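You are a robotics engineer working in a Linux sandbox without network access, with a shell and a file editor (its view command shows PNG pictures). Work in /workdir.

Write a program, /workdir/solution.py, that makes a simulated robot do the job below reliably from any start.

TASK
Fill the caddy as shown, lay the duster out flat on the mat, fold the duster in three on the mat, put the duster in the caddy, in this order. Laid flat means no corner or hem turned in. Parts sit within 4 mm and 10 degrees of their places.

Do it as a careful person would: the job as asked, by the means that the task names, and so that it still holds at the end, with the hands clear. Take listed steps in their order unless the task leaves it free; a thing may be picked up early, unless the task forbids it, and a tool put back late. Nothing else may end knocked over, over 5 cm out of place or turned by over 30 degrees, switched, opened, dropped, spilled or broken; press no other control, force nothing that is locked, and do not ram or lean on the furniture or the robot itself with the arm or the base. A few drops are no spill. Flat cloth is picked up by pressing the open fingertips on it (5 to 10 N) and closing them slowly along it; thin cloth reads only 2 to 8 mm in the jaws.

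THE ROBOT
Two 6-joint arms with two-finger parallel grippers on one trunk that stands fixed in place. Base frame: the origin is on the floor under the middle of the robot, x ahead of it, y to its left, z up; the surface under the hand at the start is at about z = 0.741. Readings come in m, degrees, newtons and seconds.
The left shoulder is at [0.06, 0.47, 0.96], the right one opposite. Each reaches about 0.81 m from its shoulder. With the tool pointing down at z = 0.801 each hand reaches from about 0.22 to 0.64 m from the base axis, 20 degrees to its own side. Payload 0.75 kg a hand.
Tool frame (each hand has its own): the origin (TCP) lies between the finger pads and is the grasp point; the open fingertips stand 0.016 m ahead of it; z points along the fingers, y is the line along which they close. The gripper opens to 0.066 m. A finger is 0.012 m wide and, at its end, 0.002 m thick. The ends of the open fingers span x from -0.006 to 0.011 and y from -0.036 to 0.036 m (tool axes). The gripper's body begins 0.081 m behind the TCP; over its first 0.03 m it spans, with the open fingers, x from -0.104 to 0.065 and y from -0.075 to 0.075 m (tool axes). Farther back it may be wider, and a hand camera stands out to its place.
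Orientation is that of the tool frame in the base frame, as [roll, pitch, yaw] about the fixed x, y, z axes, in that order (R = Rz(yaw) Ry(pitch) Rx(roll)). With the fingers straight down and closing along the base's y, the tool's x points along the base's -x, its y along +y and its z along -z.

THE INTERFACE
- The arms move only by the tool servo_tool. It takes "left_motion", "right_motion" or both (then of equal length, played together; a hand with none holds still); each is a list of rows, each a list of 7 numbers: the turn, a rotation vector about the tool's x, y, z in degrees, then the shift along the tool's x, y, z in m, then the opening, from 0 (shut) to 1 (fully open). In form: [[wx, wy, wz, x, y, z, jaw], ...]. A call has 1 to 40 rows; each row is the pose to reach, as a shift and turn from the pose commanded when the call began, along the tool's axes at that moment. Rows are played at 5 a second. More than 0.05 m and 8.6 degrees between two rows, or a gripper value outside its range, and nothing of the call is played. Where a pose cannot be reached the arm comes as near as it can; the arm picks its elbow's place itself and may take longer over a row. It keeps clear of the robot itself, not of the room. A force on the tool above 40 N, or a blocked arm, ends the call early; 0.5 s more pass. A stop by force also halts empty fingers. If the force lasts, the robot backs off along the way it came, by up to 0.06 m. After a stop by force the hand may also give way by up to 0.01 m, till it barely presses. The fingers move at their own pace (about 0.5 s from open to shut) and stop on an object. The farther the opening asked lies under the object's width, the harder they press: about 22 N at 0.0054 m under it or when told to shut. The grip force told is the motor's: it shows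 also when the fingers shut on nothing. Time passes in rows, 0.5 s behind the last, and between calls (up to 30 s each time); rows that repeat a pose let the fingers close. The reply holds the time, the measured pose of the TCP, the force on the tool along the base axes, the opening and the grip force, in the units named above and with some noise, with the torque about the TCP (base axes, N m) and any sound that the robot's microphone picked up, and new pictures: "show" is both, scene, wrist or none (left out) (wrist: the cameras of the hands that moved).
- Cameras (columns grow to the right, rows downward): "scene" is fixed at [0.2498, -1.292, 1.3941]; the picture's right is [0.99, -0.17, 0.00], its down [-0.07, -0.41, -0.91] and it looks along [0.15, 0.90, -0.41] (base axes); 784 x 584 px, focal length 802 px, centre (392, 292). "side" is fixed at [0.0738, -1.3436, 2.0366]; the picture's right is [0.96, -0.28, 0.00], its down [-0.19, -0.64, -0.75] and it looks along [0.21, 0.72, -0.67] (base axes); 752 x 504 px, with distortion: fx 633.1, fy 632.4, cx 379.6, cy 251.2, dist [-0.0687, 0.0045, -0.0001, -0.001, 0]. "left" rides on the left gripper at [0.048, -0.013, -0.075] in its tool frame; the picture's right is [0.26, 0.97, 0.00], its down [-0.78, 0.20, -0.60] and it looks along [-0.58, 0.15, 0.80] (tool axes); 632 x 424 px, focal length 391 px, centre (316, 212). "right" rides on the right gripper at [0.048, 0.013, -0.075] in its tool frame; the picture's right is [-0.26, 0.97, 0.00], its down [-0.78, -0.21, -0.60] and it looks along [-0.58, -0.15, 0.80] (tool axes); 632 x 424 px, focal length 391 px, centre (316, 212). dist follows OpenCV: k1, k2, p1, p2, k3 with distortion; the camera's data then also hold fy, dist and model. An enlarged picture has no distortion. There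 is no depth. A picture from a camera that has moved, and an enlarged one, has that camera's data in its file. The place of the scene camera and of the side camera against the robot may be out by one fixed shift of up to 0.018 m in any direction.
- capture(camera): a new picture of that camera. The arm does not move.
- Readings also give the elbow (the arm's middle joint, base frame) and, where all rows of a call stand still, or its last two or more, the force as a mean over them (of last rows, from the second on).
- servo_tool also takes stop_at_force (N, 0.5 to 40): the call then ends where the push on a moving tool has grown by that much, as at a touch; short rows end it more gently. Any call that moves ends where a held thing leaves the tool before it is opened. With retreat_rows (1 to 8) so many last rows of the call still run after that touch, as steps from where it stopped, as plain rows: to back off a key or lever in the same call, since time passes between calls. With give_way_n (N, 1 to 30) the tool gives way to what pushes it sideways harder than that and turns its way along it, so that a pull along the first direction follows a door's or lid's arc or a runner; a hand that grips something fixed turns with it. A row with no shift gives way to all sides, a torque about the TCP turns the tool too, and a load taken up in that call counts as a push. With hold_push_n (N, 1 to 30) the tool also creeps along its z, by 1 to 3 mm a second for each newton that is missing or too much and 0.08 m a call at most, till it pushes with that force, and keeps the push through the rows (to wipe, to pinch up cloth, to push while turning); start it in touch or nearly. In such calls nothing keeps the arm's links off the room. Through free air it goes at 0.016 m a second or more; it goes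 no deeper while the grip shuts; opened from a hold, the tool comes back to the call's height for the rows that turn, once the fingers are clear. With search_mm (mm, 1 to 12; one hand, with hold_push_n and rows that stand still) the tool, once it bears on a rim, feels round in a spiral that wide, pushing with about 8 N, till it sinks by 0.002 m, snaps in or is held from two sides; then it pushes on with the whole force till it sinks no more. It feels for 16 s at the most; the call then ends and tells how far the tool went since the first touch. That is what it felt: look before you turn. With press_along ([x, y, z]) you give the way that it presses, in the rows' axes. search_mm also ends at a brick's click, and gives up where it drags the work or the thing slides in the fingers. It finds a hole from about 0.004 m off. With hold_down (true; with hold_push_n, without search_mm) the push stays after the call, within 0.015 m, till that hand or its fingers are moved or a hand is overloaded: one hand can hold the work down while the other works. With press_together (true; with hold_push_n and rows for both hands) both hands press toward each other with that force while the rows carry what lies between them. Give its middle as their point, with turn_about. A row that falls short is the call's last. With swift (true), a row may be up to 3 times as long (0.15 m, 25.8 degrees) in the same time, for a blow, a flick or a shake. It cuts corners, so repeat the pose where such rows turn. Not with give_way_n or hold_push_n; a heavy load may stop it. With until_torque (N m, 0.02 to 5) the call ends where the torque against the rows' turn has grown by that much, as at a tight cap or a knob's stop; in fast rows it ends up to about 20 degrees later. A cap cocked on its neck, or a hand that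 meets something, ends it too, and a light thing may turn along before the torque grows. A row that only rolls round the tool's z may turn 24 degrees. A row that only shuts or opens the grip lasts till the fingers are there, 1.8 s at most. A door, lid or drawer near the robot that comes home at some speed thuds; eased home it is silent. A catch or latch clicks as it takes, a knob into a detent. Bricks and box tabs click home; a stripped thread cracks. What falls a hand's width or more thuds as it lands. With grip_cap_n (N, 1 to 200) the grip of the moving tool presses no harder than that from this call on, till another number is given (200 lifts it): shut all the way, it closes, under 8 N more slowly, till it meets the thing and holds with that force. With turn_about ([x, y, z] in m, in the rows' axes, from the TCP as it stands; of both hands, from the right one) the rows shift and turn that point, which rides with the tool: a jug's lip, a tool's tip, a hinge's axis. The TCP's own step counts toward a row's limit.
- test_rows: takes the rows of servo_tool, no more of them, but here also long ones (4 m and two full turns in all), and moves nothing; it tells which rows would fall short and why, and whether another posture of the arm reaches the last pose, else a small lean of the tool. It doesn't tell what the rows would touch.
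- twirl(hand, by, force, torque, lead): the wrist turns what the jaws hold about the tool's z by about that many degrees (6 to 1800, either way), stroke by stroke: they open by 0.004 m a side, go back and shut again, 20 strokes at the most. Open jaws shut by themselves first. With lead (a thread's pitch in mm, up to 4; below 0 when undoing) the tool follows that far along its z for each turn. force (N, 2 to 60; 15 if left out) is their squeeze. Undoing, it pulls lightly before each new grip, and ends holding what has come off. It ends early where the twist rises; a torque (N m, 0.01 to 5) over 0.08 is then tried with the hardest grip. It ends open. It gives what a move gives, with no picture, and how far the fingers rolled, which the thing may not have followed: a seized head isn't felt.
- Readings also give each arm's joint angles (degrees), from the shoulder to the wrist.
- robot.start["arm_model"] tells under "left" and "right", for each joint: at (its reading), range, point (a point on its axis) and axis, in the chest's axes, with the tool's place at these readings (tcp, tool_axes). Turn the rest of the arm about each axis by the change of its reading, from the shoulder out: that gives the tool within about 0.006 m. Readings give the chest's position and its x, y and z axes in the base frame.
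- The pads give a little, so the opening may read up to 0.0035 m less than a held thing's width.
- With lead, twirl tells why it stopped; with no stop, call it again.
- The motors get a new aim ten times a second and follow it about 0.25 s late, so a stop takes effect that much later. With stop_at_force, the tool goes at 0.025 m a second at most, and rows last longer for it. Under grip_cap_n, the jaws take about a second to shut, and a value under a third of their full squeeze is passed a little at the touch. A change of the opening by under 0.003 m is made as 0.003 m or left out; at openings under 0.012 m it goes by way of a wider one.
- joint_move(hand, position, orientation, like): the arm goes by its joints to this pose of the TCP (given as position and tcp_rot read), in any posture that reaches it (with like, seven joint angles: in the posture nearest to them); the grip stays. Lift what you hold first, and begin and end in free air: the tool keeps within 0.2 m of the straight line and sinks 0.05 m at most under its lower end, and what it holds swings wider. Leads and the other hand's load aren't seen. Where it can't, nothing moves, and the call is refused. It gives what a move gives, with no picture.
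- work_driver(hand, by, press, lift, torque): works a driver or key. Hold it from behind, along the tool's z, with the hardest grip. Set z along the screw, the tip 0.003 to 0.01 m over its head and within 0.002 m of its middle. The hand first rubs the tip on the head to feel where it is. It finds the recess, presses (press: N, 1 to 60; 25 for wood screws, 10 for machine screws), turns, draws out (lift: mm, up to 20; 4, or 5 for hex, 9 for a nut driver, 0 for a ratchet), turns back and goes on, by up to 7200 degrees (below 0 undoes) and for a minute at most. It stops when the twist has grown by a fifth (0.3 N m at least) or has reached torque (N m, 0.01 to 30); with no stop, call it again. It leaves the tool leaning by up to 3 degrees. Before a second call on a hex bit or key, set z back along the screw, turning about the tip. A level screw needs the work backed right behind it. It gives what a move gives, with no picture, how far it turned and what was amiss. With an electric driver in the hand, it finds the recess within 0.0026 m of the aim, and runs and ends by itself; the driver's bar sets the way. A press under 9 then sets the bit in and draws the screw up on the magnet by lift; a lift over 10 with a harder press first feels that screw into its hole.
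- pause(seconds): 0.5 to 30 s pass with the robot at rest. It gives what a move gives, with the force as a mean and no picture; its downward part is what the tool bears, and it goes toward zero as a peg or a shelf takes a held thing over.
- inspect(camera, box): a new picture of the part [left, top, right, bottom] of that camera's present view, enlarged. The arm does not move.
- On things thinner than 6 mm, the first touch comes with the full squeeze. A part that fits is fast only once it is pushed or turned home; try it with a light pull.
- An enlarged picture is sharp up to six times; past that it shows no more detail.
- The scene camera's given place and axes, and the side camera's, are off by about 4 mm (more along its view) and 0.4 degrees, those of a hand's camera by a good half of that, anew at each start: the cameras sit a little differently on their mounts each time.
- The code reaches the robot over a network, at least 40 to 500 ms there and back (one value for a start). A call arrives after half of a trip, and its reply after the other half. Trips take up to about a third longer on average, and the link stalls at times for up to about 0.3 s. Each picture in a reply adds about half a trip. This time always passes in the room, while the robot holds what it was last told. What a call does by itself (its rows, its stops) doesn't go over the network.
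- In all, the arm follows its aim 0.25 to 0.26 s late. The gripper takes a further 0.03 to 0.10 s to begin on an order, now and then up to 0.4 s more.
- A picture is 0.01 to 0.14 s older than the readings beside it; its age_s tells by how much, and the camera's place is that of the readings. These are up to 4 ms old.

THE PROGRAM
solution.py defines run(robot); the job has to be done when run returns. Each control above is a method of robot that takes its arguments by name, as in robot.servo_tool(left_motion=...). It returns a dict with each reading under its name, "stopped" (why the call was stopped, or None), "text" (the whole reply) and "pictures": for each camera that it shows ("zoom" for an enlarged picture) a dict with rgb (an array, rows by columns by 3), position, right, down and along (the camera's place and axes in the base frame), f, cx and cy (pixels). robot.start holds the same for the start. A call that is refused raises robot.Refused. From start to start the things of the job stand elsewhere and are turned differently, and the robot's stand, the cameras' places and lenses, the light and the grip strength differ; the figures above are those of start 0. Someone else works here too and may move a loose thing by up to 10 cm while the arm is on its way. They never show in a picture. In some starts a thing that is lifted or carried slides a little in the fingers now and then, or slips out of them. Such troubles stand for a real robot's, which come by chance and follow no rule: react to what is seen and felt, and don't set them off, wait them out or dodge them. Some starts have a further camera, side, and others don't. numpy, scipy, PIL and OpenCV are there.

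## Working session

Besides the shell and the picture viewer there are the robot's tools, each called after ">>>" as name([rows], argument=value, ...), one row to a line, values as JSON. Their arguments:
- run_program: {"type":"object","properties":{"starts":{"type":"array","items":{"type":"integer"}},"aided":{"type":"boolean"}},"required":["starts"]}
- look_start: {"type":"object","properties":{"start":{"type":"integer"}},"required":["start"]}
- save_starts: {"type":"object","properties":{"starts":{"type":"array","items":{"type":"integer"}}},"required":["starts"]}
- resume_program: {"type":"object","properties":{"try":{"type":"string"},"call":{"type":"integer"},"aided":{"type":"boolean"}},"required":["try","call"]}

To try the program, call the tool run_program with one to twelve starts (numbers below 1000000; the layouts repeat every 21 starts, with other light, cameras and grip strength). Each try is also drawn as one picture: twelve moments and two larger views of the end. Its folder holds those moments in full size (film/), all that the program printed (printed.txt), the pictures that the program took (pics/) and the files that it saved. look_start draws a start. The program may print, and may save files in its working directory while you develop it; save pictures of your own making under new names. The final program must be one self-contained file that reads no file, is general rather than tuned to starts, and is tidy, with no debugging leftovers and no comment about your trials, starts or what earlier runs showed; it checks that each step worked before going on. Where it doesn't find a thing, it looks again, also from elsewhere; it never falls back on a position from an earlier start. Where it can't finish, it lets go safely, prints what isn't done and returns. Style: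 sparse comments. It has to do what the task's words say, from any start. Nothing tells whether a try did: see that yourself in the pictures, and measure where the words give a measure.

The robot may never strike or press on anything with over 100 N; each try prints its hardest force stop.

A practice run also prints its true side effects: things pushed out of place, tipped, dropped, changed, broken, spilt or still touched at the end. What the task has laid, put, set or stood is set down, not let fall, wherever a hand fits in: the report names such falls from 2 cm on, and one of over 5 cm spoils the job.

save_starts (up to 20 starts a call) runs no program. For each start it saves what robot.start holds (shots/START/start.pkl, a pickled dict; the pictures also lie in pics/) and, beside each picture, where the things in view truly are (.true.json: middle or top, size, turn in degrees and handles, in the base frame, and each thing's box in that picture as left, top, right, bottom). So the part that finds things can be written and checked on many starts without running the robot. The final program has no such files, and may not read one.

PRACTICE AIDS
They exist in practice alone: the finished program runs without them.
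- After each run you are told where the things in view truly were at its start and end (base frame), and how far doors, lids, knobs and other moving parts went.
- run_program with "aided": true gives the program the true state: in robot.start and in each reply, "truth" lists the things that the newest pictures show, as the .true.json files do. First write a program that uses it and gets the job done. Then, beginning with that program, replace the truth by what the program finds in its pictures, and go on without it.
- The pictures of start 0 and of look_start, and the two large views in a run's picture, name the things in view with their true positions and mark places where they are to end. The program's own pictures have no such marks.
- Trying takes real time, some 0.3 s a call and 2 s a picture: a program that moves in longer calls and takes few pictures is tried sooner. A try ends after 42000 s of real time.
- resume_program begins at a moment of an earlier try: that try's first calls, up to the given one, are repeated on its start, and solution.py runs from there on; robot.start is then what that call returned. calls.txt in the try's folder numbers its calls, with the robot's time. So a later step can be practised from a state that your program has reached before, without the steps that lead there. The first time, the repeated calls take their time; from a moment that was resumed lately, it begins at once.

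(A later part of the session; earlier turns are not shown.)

View /workdir/v/scene0.jpg

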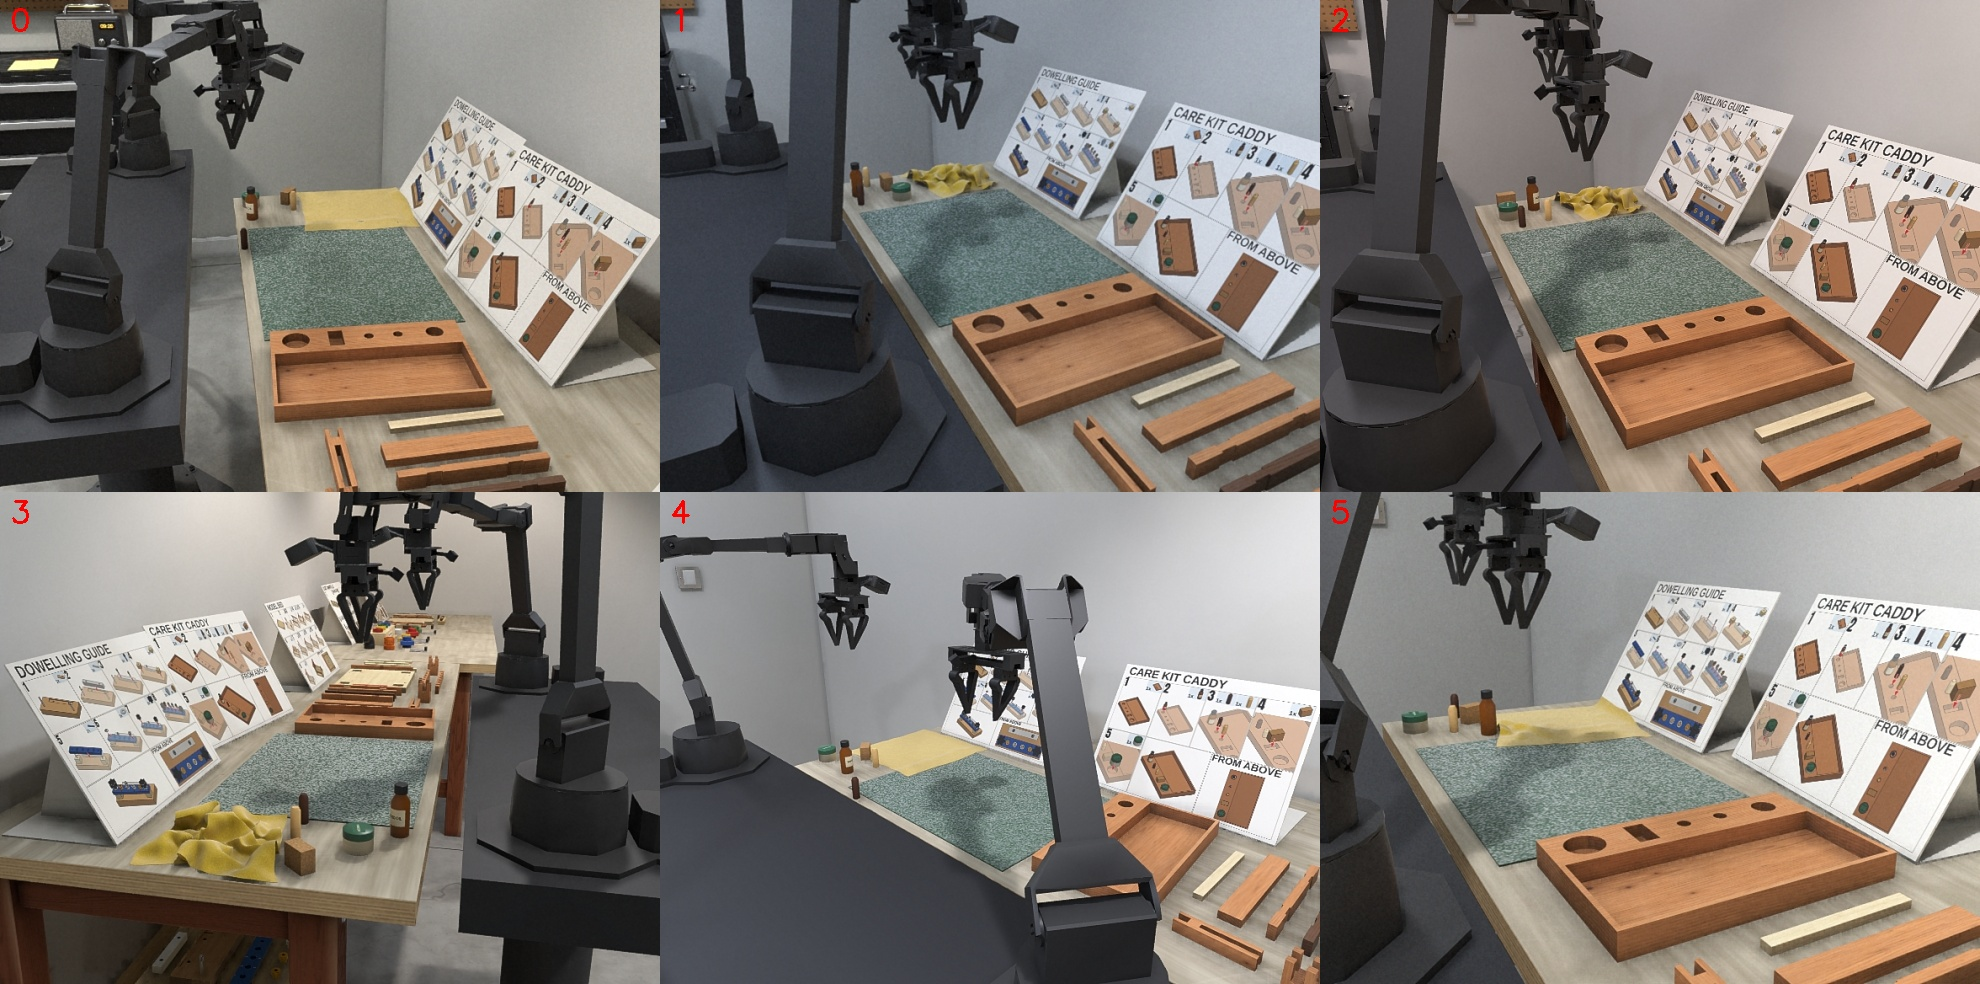

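View /workdir/v/scene1.jpg

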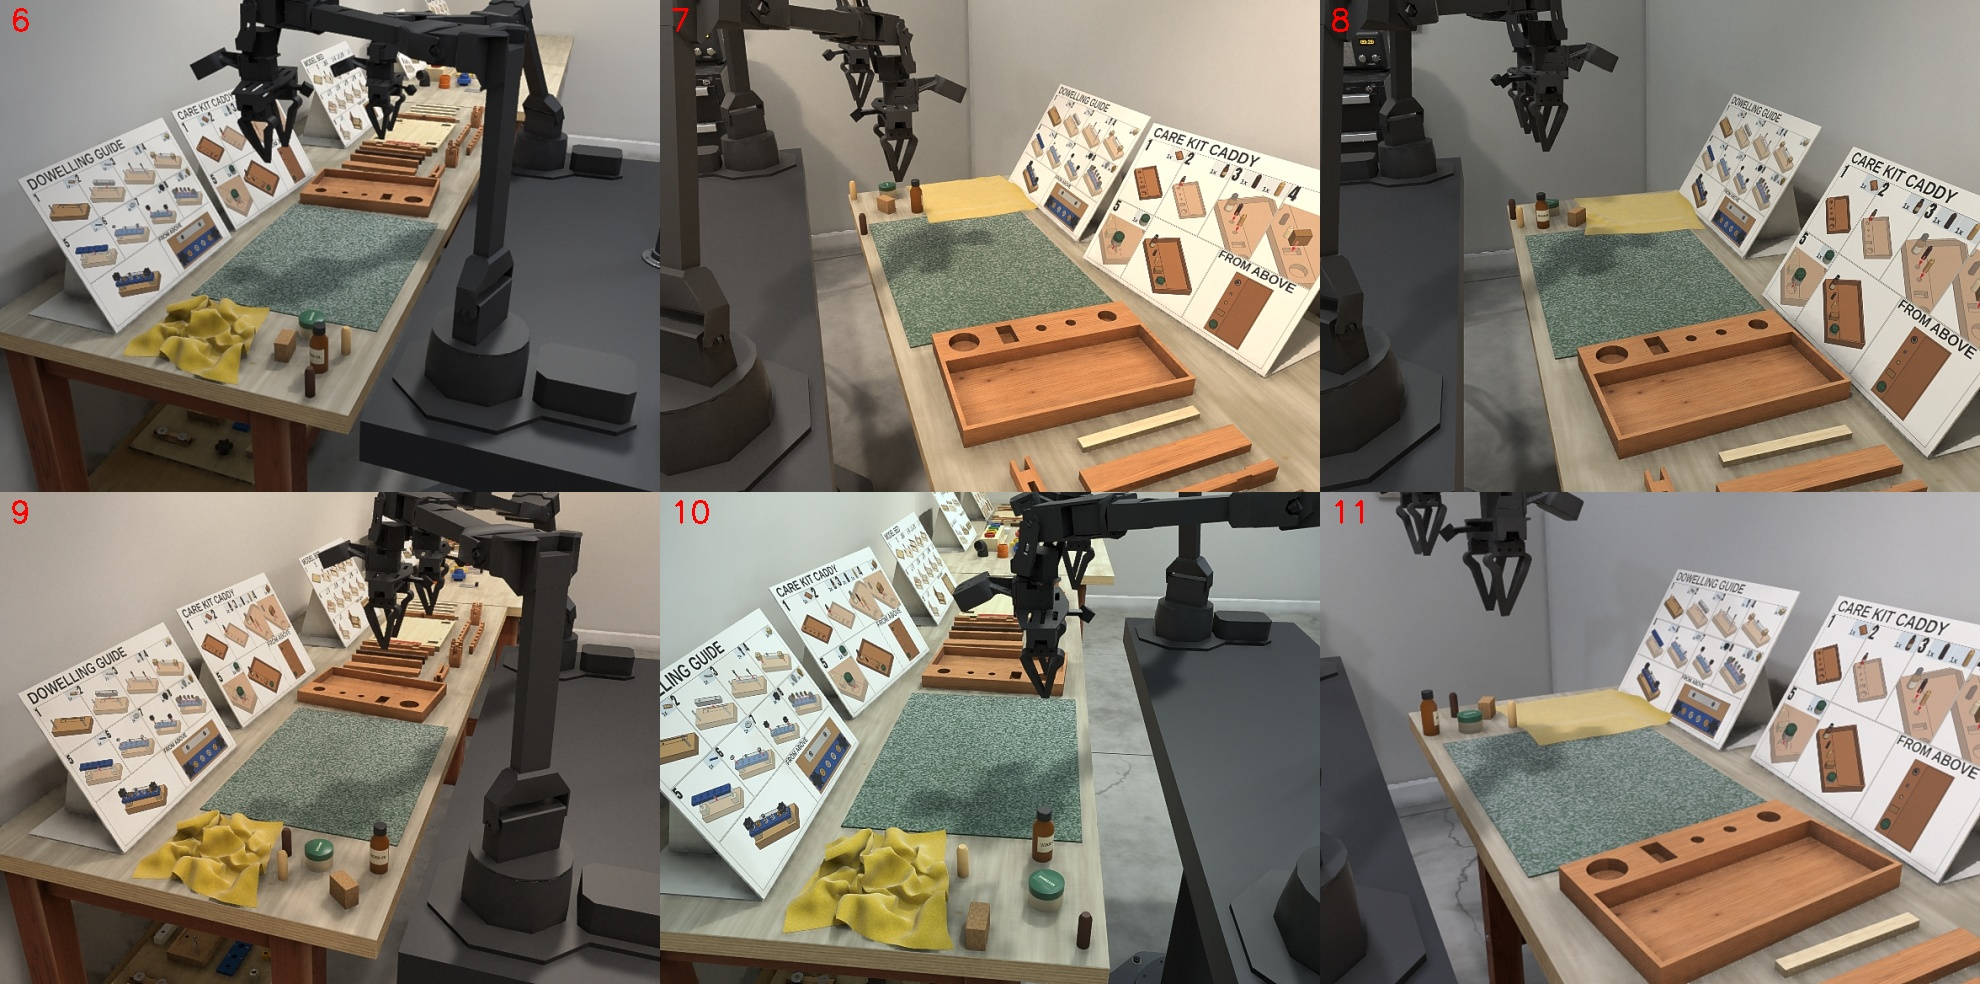

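View /workdir/v/scene2.jpg

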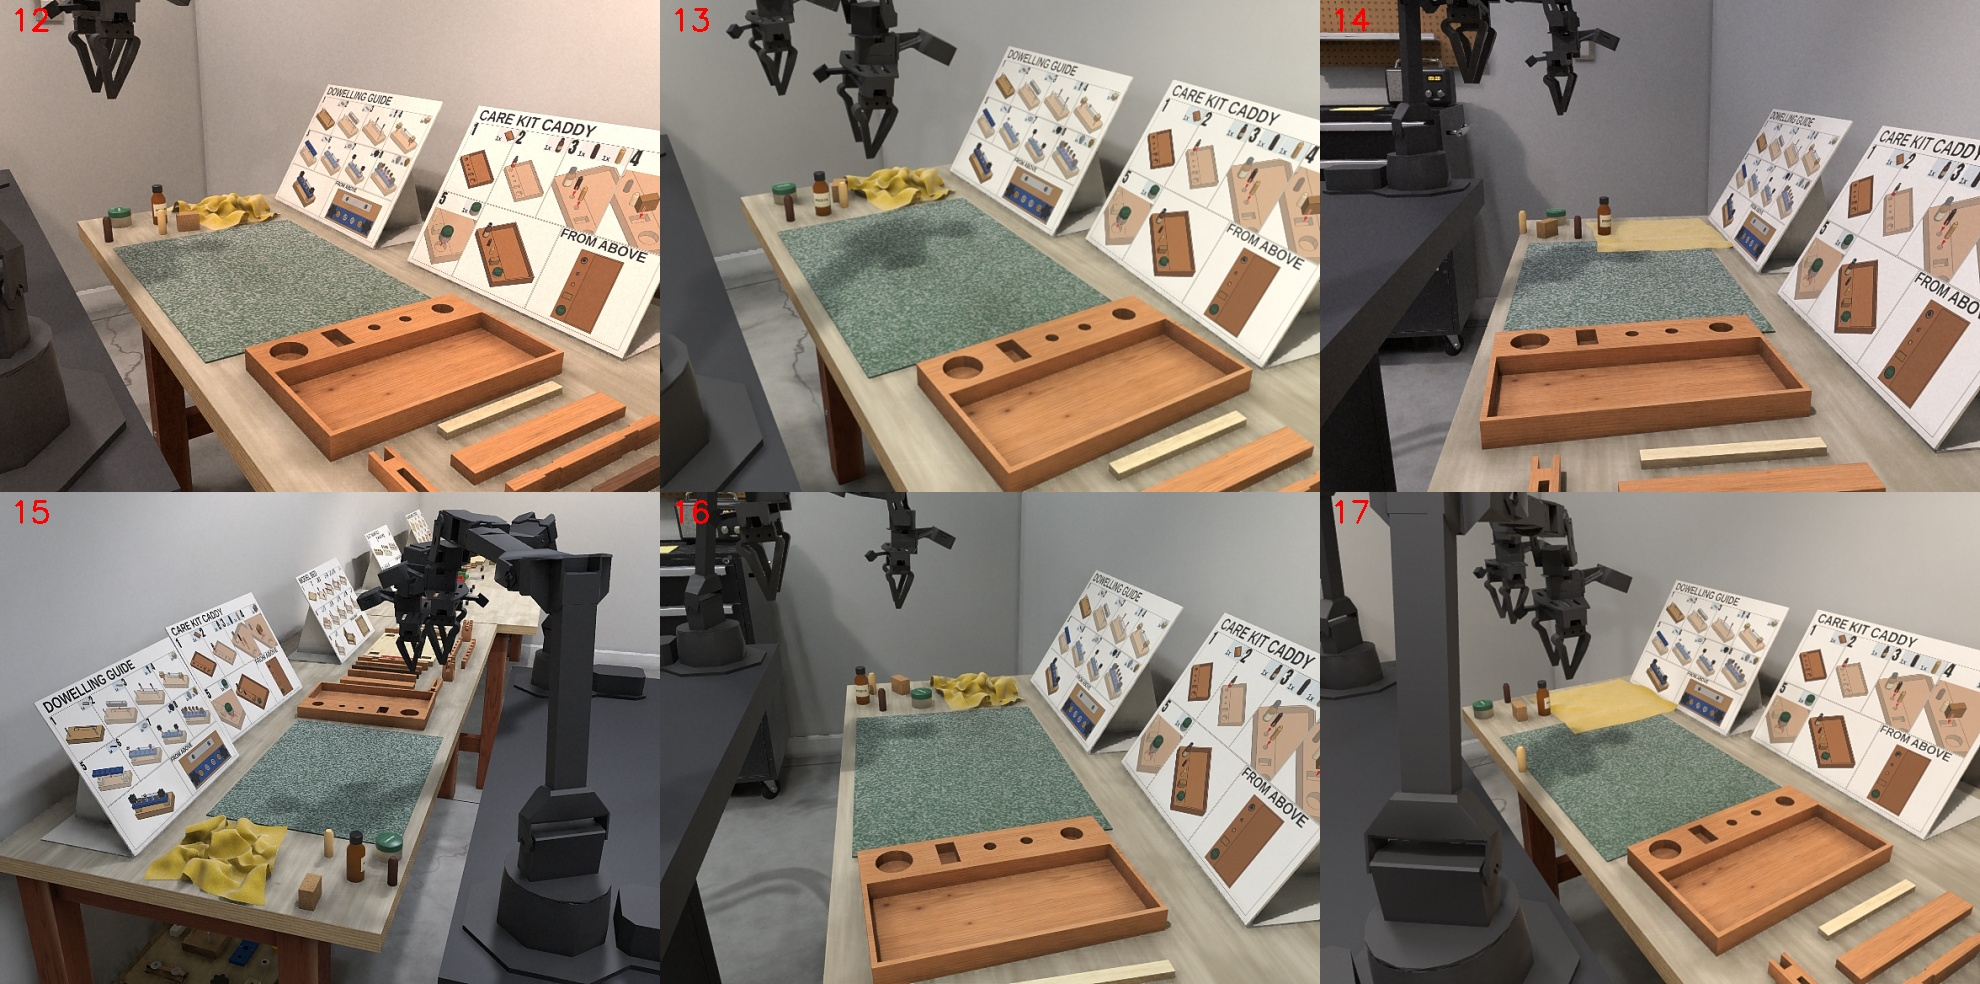

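View /workdir/v/scene3.jpg

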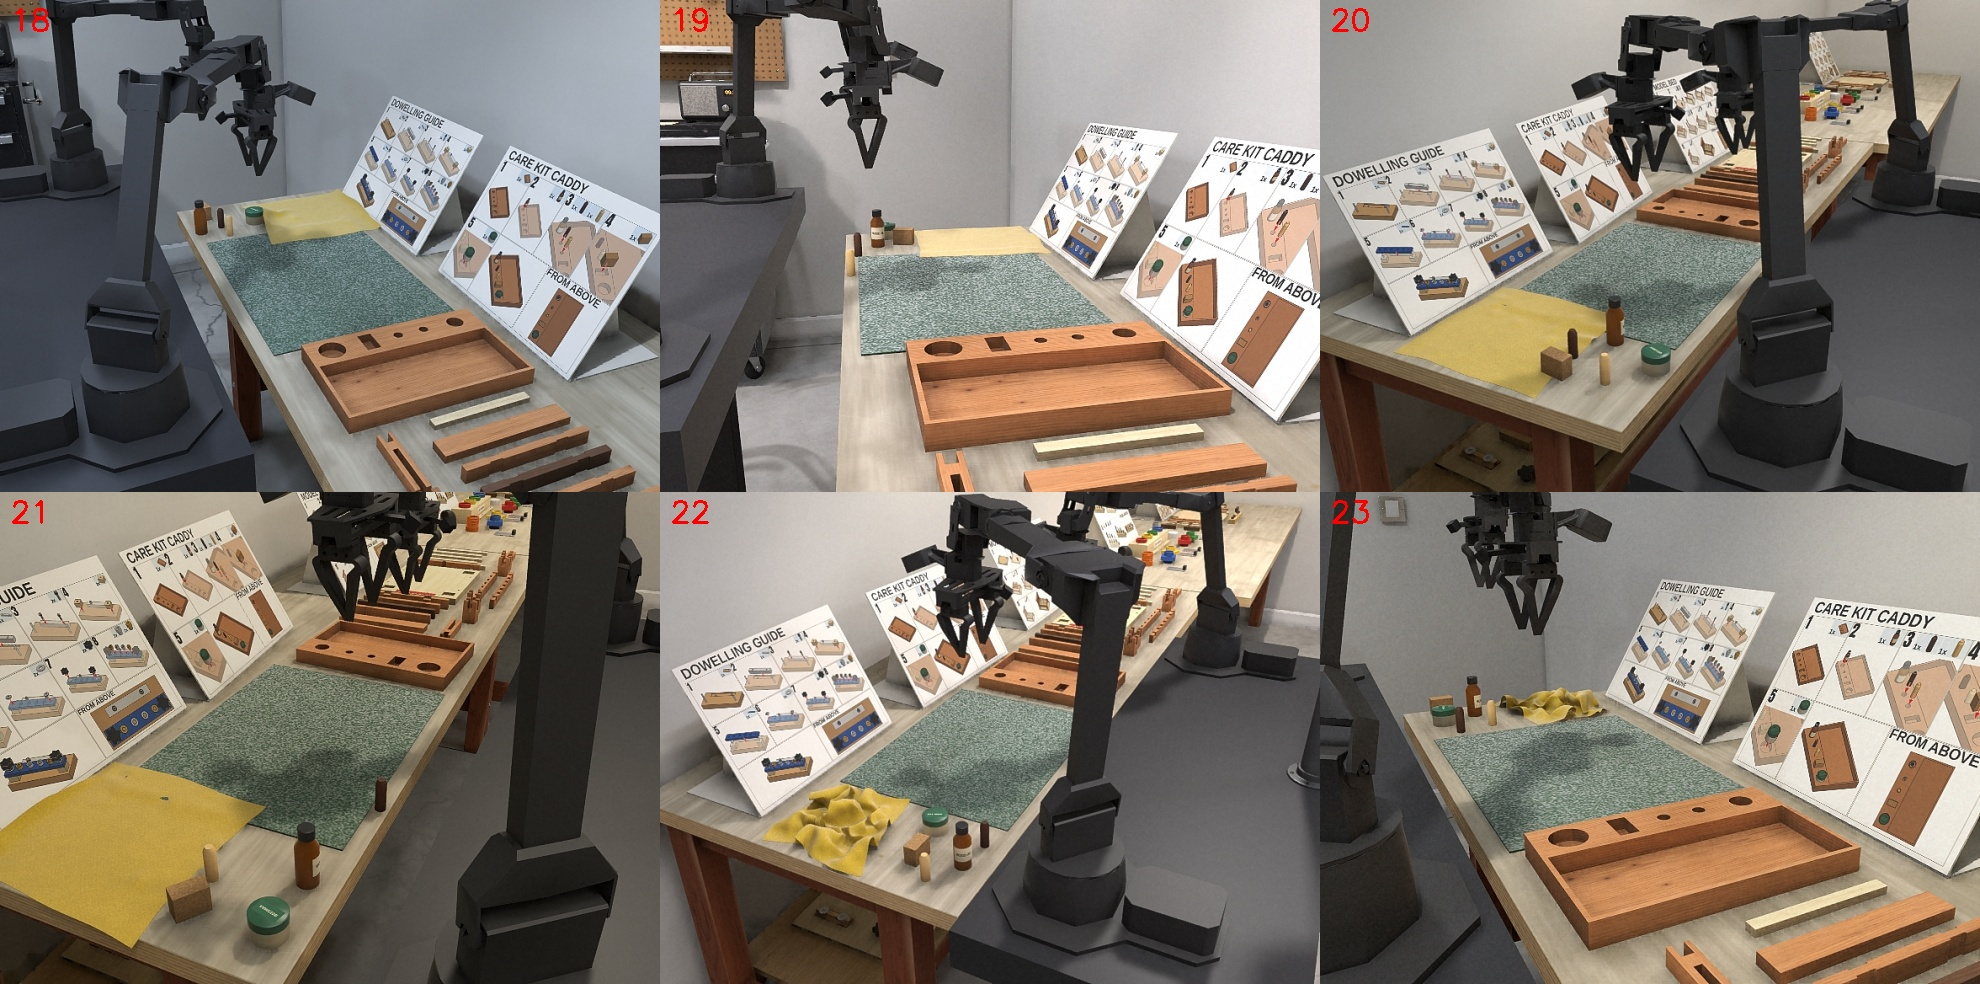

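```bash
cd /workdir; cat > solution.py <<'EOF'
import numpy as np, pickle
def run(robot):
    print(robot.start.keys())
    for box in ([520,130,784,430],[640,170,784,300],[600,280,760,420],[530,220,690,360],[210,180,370,300],[280,320,660,540]):
        r=robot.inspect(camera='scene',box=box)
        print({k:v for k,v in r.items() if k not in('pictures',)})
        print({c:{a:(b.shape if a=='rgb' else b) for a,b in p.items()} for c,p in r['pictures'].items()})
    r=robot.inspect(camera='right',box=[100,250,450,424])
    r=robot.capture(camera='left')
    print(r.keys())
    r=robot.test_rows(left_motion=[[0,0,0,-0.2,-0.4,0.2,1]])
    print(r)
    r=robot.pause(seconds=0.5)
    print(r)
EOF
```

```text
(no output)
```

>>> run_program(starts=[1], aided=true)

```text
start 1: the program ran to its end; ended at 2 s after 10 calls; force stops 0; side effects: none; picture: runs/003_start1/film.png
truly, at the start (base frame, m): caddy middle [0.428, -0.366, 0.755], turned -91.0 degrees; beeswax tin middle [0.372, 0.317, 0.757], turned -152.0 degrees; cork rubbing block middle [0.358, 0.399, 0.758], turned 89.0 degrees; pale filler stick middle [0.317, 0.439, 0.765], turned 110.0 degrees; dark filler stick middle [0.273, 0.319, 0.765], turned -7.0 degrees; small oil bottle middle [0.281, 0.382, 0.781], turned -141.0 degrees; duster middle [0.534, 0.378, 0.752], its own corners [[0.413, 0.481, 0.741], [0.462, 0.261, 0.746], [0.633, 0.311, 0.742], [0.626, 0.48, 0.742]], 51% lying open; mat top [0.44, 0.015, 0.743], turned -90.0 degrees; caddy top [0.428, -0.398, 0.746], turned -91.0 degrees; leaflet middle [0.769, 0.22, 0.873], turned -90.0 degrees
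truly, at the end (base frame, m): caddy middle [0.428, -0.366, 0.755], turned -91.0 degrees; beeswax tin middle [0.372, 0.317, 0.757], turned -152.0 degrees; cork rubbing block middle [0.358, 0.399, 0.758], turned 89.0 degrees; pale filler stick middle [0.317, 0.439, 0.765], turned 110.0 degrees; dark filler stick middle [0.273, 0.319, 0.765], turned -7.0 degrees; small oil bottle middle [0.281, 0.382, 0.781], turned -141.0 degrees; duster middle [0.534, 0.378, 0.752], its own corners [[0.413, 0.481, 0.741], [0.462, 0.261, 0.746], [0.633, 0.311, 0.742], [0.626, 0.48, 0.742]], 51% lying open; mat top [0.44, 0.015, 0.743], turned -90.0 degrees; caddy top [0.428, -0.398, 0.746], turned -91.0 degrees; leaflet middle [0.769, 0.22, 0.873], turned -90.0 degrees
0, 52.4]\nright_elbow: [0.1561, -0.3439, 1.2219]\nchest position: [-0.0001, -0.0001, 0.9601]\nchest axes: [[1.0, 0.0, 0.0], [0.0, 1.0, 0.0], [0.0, 0.0, 1.0]]', 'time': 1.9, 'left_position': [0.4323, 0.3194, 1.0263], 'left_tcp_rot': [179.7, -0.5, 180.0], 'left_wrist_force': [-3.3, 1.2, -2.2], 'left_mean force': [-4.13, 1.66, -2.18], 'left_moment': [-0.02, -0.14, 0.04], 'left_finger_gap': 0.066, 'left_gripper_force': 0.0, 'left_joint angles': [22.1, 8.8, 0.0, 85.3, -0.1, 86.6, 22.1], 'left_elbow': [0.157, 0.4308, 1.247], 'right_position': [0.3377, -0.1083, 1.0282], 'right_tcp_rot': [-179.4, -0.4, -179.9], 'right_wrist_force': [4.4, 6.5, 4.3], 'right_mean force': [4.87, 5.9, 3.9], 'right_moment': [-0.24, 0.28, 0.0], 'right_finger_gap': 0.066, 'right_gripper_force': 0.1, 'right_joint angles': [52.5, 20.0, 0.0, 68.8, 0.0, 92.0, 52.4], 'right_elbow': [0.1561, -0.3439, 1.2219], 'chest position': [-0.0001, -0.0001, 0.9601], 'chest axes': [[1.0, 0.0, 0.0], [0.0, 1.0, 0.0], [0.0, 0.0, 1.0]], 'truth': [{'name': 'caddy', 'centre':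 [0.428, -0.366, 0.755], 'size': [0.204, 0.326, 0.03], 'yaw': -91.0, 'tilt': 0, 'foot_top_z': [0.74, 0.77]}, {'name': 'beeswax tin', 'centre': [0.372, 0.317, 0.757], 'size': [0.046, 0.046, 0.034], 'yaw': -152.0, 'tilt': 0, 'foot_top_z': [0.74, 0.774]}, {'name': 'cork rubbing block', 'centre': [0.358, 0.399, 0.758], 'size': [0.044, 0.024, 0.036], 'yaw': 89.0, 'tilt': 0, 'foot_top_z': [0.74, 0.776]}, {'name': 'pale filler stick', 'centre': [0.317, 0.439, 0.765], 'size': [0.016, 0.016, 0.05], 'yaw': 110.0, 'tilt': 0, 'foot_top_z': [0.74, 0.79]}, {'name': 'dark filler stick', 'centre': [0.273, 0.319, 0.765], 'size': [0.016, 0.016, 0.05], 'yaw': -7.0, 'tilt': 0, 'foot_top_z': [0.74, 0.79]}, {'name': 'small oil bottle', 'centre': [0.281, 0.382, 0.781], 'size': [0.03, 0.03, 0.083], 'yaw': -141.0, 'tilt': 0, 'foot_top_z': [0.74, 0.823]}, {'name': 'duster', 'centre': [0.534, 0.378, 0.752], 'corners': [[0.413, 0.481, 0.741], [0.462, 0.261, 0.746], [0.633, 0.311, 0.742], [0.626, 0.48, 0.742]], 'top_z': 0.786, 'own_corners': [[0.413, 0.481, 0.741], [0.462, 0.261, 0.746], [0.633, 0.311, 0.742], [0.626, 0.48, 0.742]], 'lies_open': 0.51}, {'name': 'mat', 'top': [0.44, 0.015, 0.743], 'size': [0.49, 0.36], 'yaw': -90.0}, {'name': 'caddy', 'top': [0.428, -0.398, 0.746], 'size': [0.126, 0.312], 'yaw': -91.0}, {'name': 'leaflet', 'centre': [0.769, 0.22, 0.873], 'size': [0.42, 0.193, 0.265], 'yaw': -90.0, 'tilt': 0, 'foot_top_z': [0.74, 1.005]}], 'pictures': {}}
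```

```bash
cd /workdir; ls -R runs | head -80; head -c 5000 runs/003_start1/printed.txt; cat runs/003_start1/calls.txt; grep -n "short\|reach" runs/003_start1/printed.txt | cut -c1-900
```

```text
runs:
003_start1

runs/003_start1:
calls.txt
film
film.png
pics
printed.txt
solution.py

runs/003_start1/film:
00_0s.png
01_0s.png
02_0s.png
03_0s.png
04_0s.png
05_0s.png
06_2s.png
07_2s.png
08_2s.png
09_2s.png
10_2s.png
11_2s.png

runs/003_start1/pics:
000_left.json
000_left.png
000_right.json
000_right.png
000_scene.json
000_scene.png
000_side.json
000_side.png
001_zoom.json
001_zoom.png
002_zoom.json
002_zoom.png
003_zoom.json
003_zoom.png
004_zoom.json
004_zoom.png
005_zoom.json
005_zoom.png
006_zoom.json
006_zoom.png
007_zoom.json
007_zoom.png
008_left.json
008_left.png
dict_keys(['stopped', 'text', 'time', 'left_position', 'left_tcp_rot', 'left_wrist_force', 'left_moment', 'left_finger_gap', 'left_gripper_force', 'left_joint angles', 'left_elbow', 'right_position', 'right_tcp_rot', 'right_wrist_force', 'right_moment', 'right_finger_gap', 'right_gripper_force', 'right_joint angles', 'right_elbow', 'chest position', 'chest axes', 'truth', 'pictures', 'arm_model'])
{'stopped': None, 'text': '1.95 times; it has an f, cx and cy of its own', '1.95 times; it has an f, cx and cy of its own': '', 'truth': [{'name': 'caddy', 'centre': [0.428, -0.366, 0.755], 'size': [0.204, 0.326, 0.03], 'yaw': -91.0, 'tilt': 0, 'foot_top_z': [0.74, 0.77]}, {'name': 'beeswax tin', 'centre': [0.372, 0.317, 0.757], 'size': [0.046, 0.046, 0.034], 'yaw': -152.0, 'tilt': 0, 'foot_top_z': [0.74, 0.774]}, {'name': 'cork rubbing block', 'centre': [0.358, 0.399, 0.758], 'size': [0.044, 0.024, 0.036], 'yaw': 89.0, 'tilt': 0, 'foot_top_z': [0.74, 0.776]}, {'name': 'pale filler stick', 'centre': [0.317, 0.439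, 0.765], 'size': [0.016, 0.016, 0.05], 'yaw': 110.0, 'tilt': 0, 'foot_top_z': [0.74, 0.79]}, {'name': 'dark filler stick', 'centre': [0.273, 0.319, 0.765], 'size': [0.016, 0.016, 0.05], 'yaw': -7.0, 'tilt': 0, 'foot_top_z': [0.74, 0.79]}, {'name': 'small oil bottle', 'centre': [0.281, 0.382, 0.781], 'size': [0.03, 0.03, 0.083], 'yaw': -141.0, 'tilt': 0, 'foot_top_z': [0.74, 0.823]}, {'name': 'duster', 'centre': [0.534, 0.378, 0.752], 'corners': [[0.413, 0.481, 0.741], [0.462, 0.261, 0.746], [0.633, 0.311, 0.742], [0.626, 0.48, 0.742]], 'top_z': 0.786, 'own_corners': [[0.413, 0.481, 0.741], [0.462, 0.261, 0.746], [0.633, 0.311, 0.742], [0.626, 0.48, 0.742]], 'lies_open': 0.51}, {'name': 'mat', 'top': [0.44, 0.015, 0.743], 'size': [0.49, 0.36], 'yaw': -90.0}, {'name': 'caddy', 'top': [0.428, -0.398, 0.746], 'size': [0.126, 0.312], 'yaw': -91.0}, {'name': 'leaflet', 'centre': [0.769, 0.22, 0.873], 'size': [0.42, 0.193, 0.265], 'yaw': -90.0, 'tilt': 0, 'foot_top_z': [0.74, 1.005]}]}
{'zoom': {'position': array([ 0.0262, -0.8891,  1.2214]), 'right': array([ 0.9   , -0.4359,  0.    ]), 'down': array([-0.1912, -0.3948, -0.8987]), 'along': array([ 0.3918,  0.8088, -0.4386]), 'f': 1260.3, 'cx': 20.9, 'cy': 315.4, 'age_s': 0.11, 'rgb': (584, 784, 3)}}
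{'stopped': None, 'text': '4.49 times; it has an f, cx and cy of its own', '4.49 times; it has an f, cx and cy of its own': '', 'truth': [{'name': 'caddy', 'centre': [0.428, -0.366, 0.755], 'size': [0.204, 0.326, 0.03], 'yaw': -91.0, 'tilt': 0, 'foot_top_z': [0.74, 0.77]}, {'name': 'beeswax tin', 'centre': [0.372, 0.317, 0.757], 'size': [0.046, 0.046, 0.034], 'yaw': -152.0, 'tilt': 0, 'foot_top_z': [0.74, 0.774]}, {'name': 'cork rubbing block', 'centre': [0.358, 0.399, 0.758], 'size': [0.044, 0.024, 0.036], 'yaw': 89.0, 'tilt': 0, 'foot_top_z': [0.74, 0.776]}, {'name': 'pale filler stick', 'centre': [0.317, 0.439, 0.765], 'size': [0.016, 0.016, 0.05], 'yaw': 110.0, 'tilt': 0, 'foot_top_z': [0.74, 0.79]}, {'name': 'dark filler stick', 'centre': [0.273, 0.319, 0.765], 'size': [0.016, 0.016, 0.05], 'yaw': -7.0, 'tilt': 0, 'foot_top_z': [0.74, 0.79]}, {'name': 'small oil bottle', 'centre': [0.281, 0.382, 0.781], 'size': [0.03, 0.03, 0.083], 'yaw': -141.0, 'tilt': 0, 'foot_top_z': [0.74, 0.823]}, {'name': 'duster', 'centre': [0.534, 0.378, 0.752], 'corners': [[0.413, 0.481, 0.741], [0.462, 0.261, 0.746], [0.633, 0.311, 0.742], [0.626, 0.48, 0.742]], 'top_z': 0.786, 'own_corners': [[0.413, 0.481, 0.741], [0.462, 0.261, 0.746], [0.633, 0.311, 0.742], [0.626, 0.48, 0.742]], 'lies_open': 0.51}, {'name': 'mat', 'top': [0.44, 0.015, 0.743], 'size': [0.49, 0.36], 'yaw': -90.0}, {'name': 'caddy', 'top': [0.428, -0.398, 0.746], 'size': [0.126, 0.312], 'yaw': -91.0}, {'name': 'leaflet', 'centre': [0.769, 0.22, 0.873], 'size': [0.42, 0.193, 0.265], 'yaw': -90.0, 'tilt': 0, 'foot_top_z': [0.74, 1.005]}]}
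{'zoom': {'position': array([ 0.0262, -0.8891,  1.2214]), 'right': array([ 0.9   , -0.4359,  0.    ]), 'down': array([-0.1912, -0.3948, -0.8987]), 'along': array([ 0.3918,  0.8088, -0.4386]), 'f': 2908.4, 'cx': -977.0, 'cy': 548.1, 'age_s': 0.134, 'rgb': (584, 784, 3)}}
{'stopped': None, 'text': '4.17 times; it has an f, cx and cy of its own', '4.17 times; it has an f, cx and cy of its own': '', 'truth': [{'name': 'caddy', 'centre': [0.428, -0.366, 0.755], 'size': [0.204, 0.326, 0.03], 'yaw': -91.0, 'tilt': 0, 'foot_top_z': [0.74, 0.77]}, {'name': 'beeswax tin', 'centre': [0.372, 0.317, 0.757], 'size': [0.046, 0.046, 0.034], 'yaw': -152.0, 'tilt': 0, 'foot_top_z': [0.74, 0.774]}, {'name': 'cork rubbing block', 'centre': [0.358, 0.399, 0.758], 'size': [0.044, 0.024, 0.036], 'yaw': 89.0, 'tilt': 0, 'foot_top_z': [0.74, 0.776]}, {'name': 'pale filler stick', 'centre': [0.317, 0.439, 0.765], 'size': [0.016, 0.016, 0.05], 'yaw': 110.0, 'tilt': 0, 'foot_top_z': [0.74, 0.79]}, {'name': 'dark filler stick', 'centre': [0.273, 0.319, 0.765], 'size': [0.016, 0.016, 0.05], 'yaw': -7.0, 'tilt': 0,1 0.1 s inspect
2 0.2 s inspect
3 0.3 s inspect
4 0.4 s inspect
5 0.5 s inspect
6 0.5 s inspect
7 0.6 s inspect
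8 0.7 s capture
9 0.8 s test_rows
10 1.9 s pause
15:{'stopped': None, 'text': 'left hand would fall short: row 1 (row 1: the arm is stretched; short by 0.257 m and 0.0 degrees; no clear posture reaches the last pose from here)', 'left hand would fall short': 'row 1 (row 1: the arm is stretched; short by 0.257 m and 0.0 degrees; no clear posture reaches the last pose from here)', 'truth': [{'name': 'caddy', 'centre': [0.428, -0.366, 0.755], 'size': [0.204, 0.326, 0.03], 'yaw': -91.0, 'tilt': 0, 'foot_top_z': [0.74, 0.77]}, {'name': 'beeswax tin', 'centre': [0.372, 0.317, 0.757], 'size': [0.046, 0.046, 0.034], 'yaw': -152.0, 'tilt': 0, 'foot_top_z': [0.74, 0.774]}, {'name': 'cork rubbing block', 'centre': [0.358, 0.399, 0.758], 'size': [0.044, 0.024, 0.036], 'yaw': 89.0, 'tilt': 0, 'foot_top_z': [0.74, 0.776]}, {'name': 'pale filler stick', 'centre': [0.317, 0.439, 0.765], 'size': [0.016, 0.016, 0.05], 'yaw': 110.0, 'tilt': 0, 'foot_top_
```

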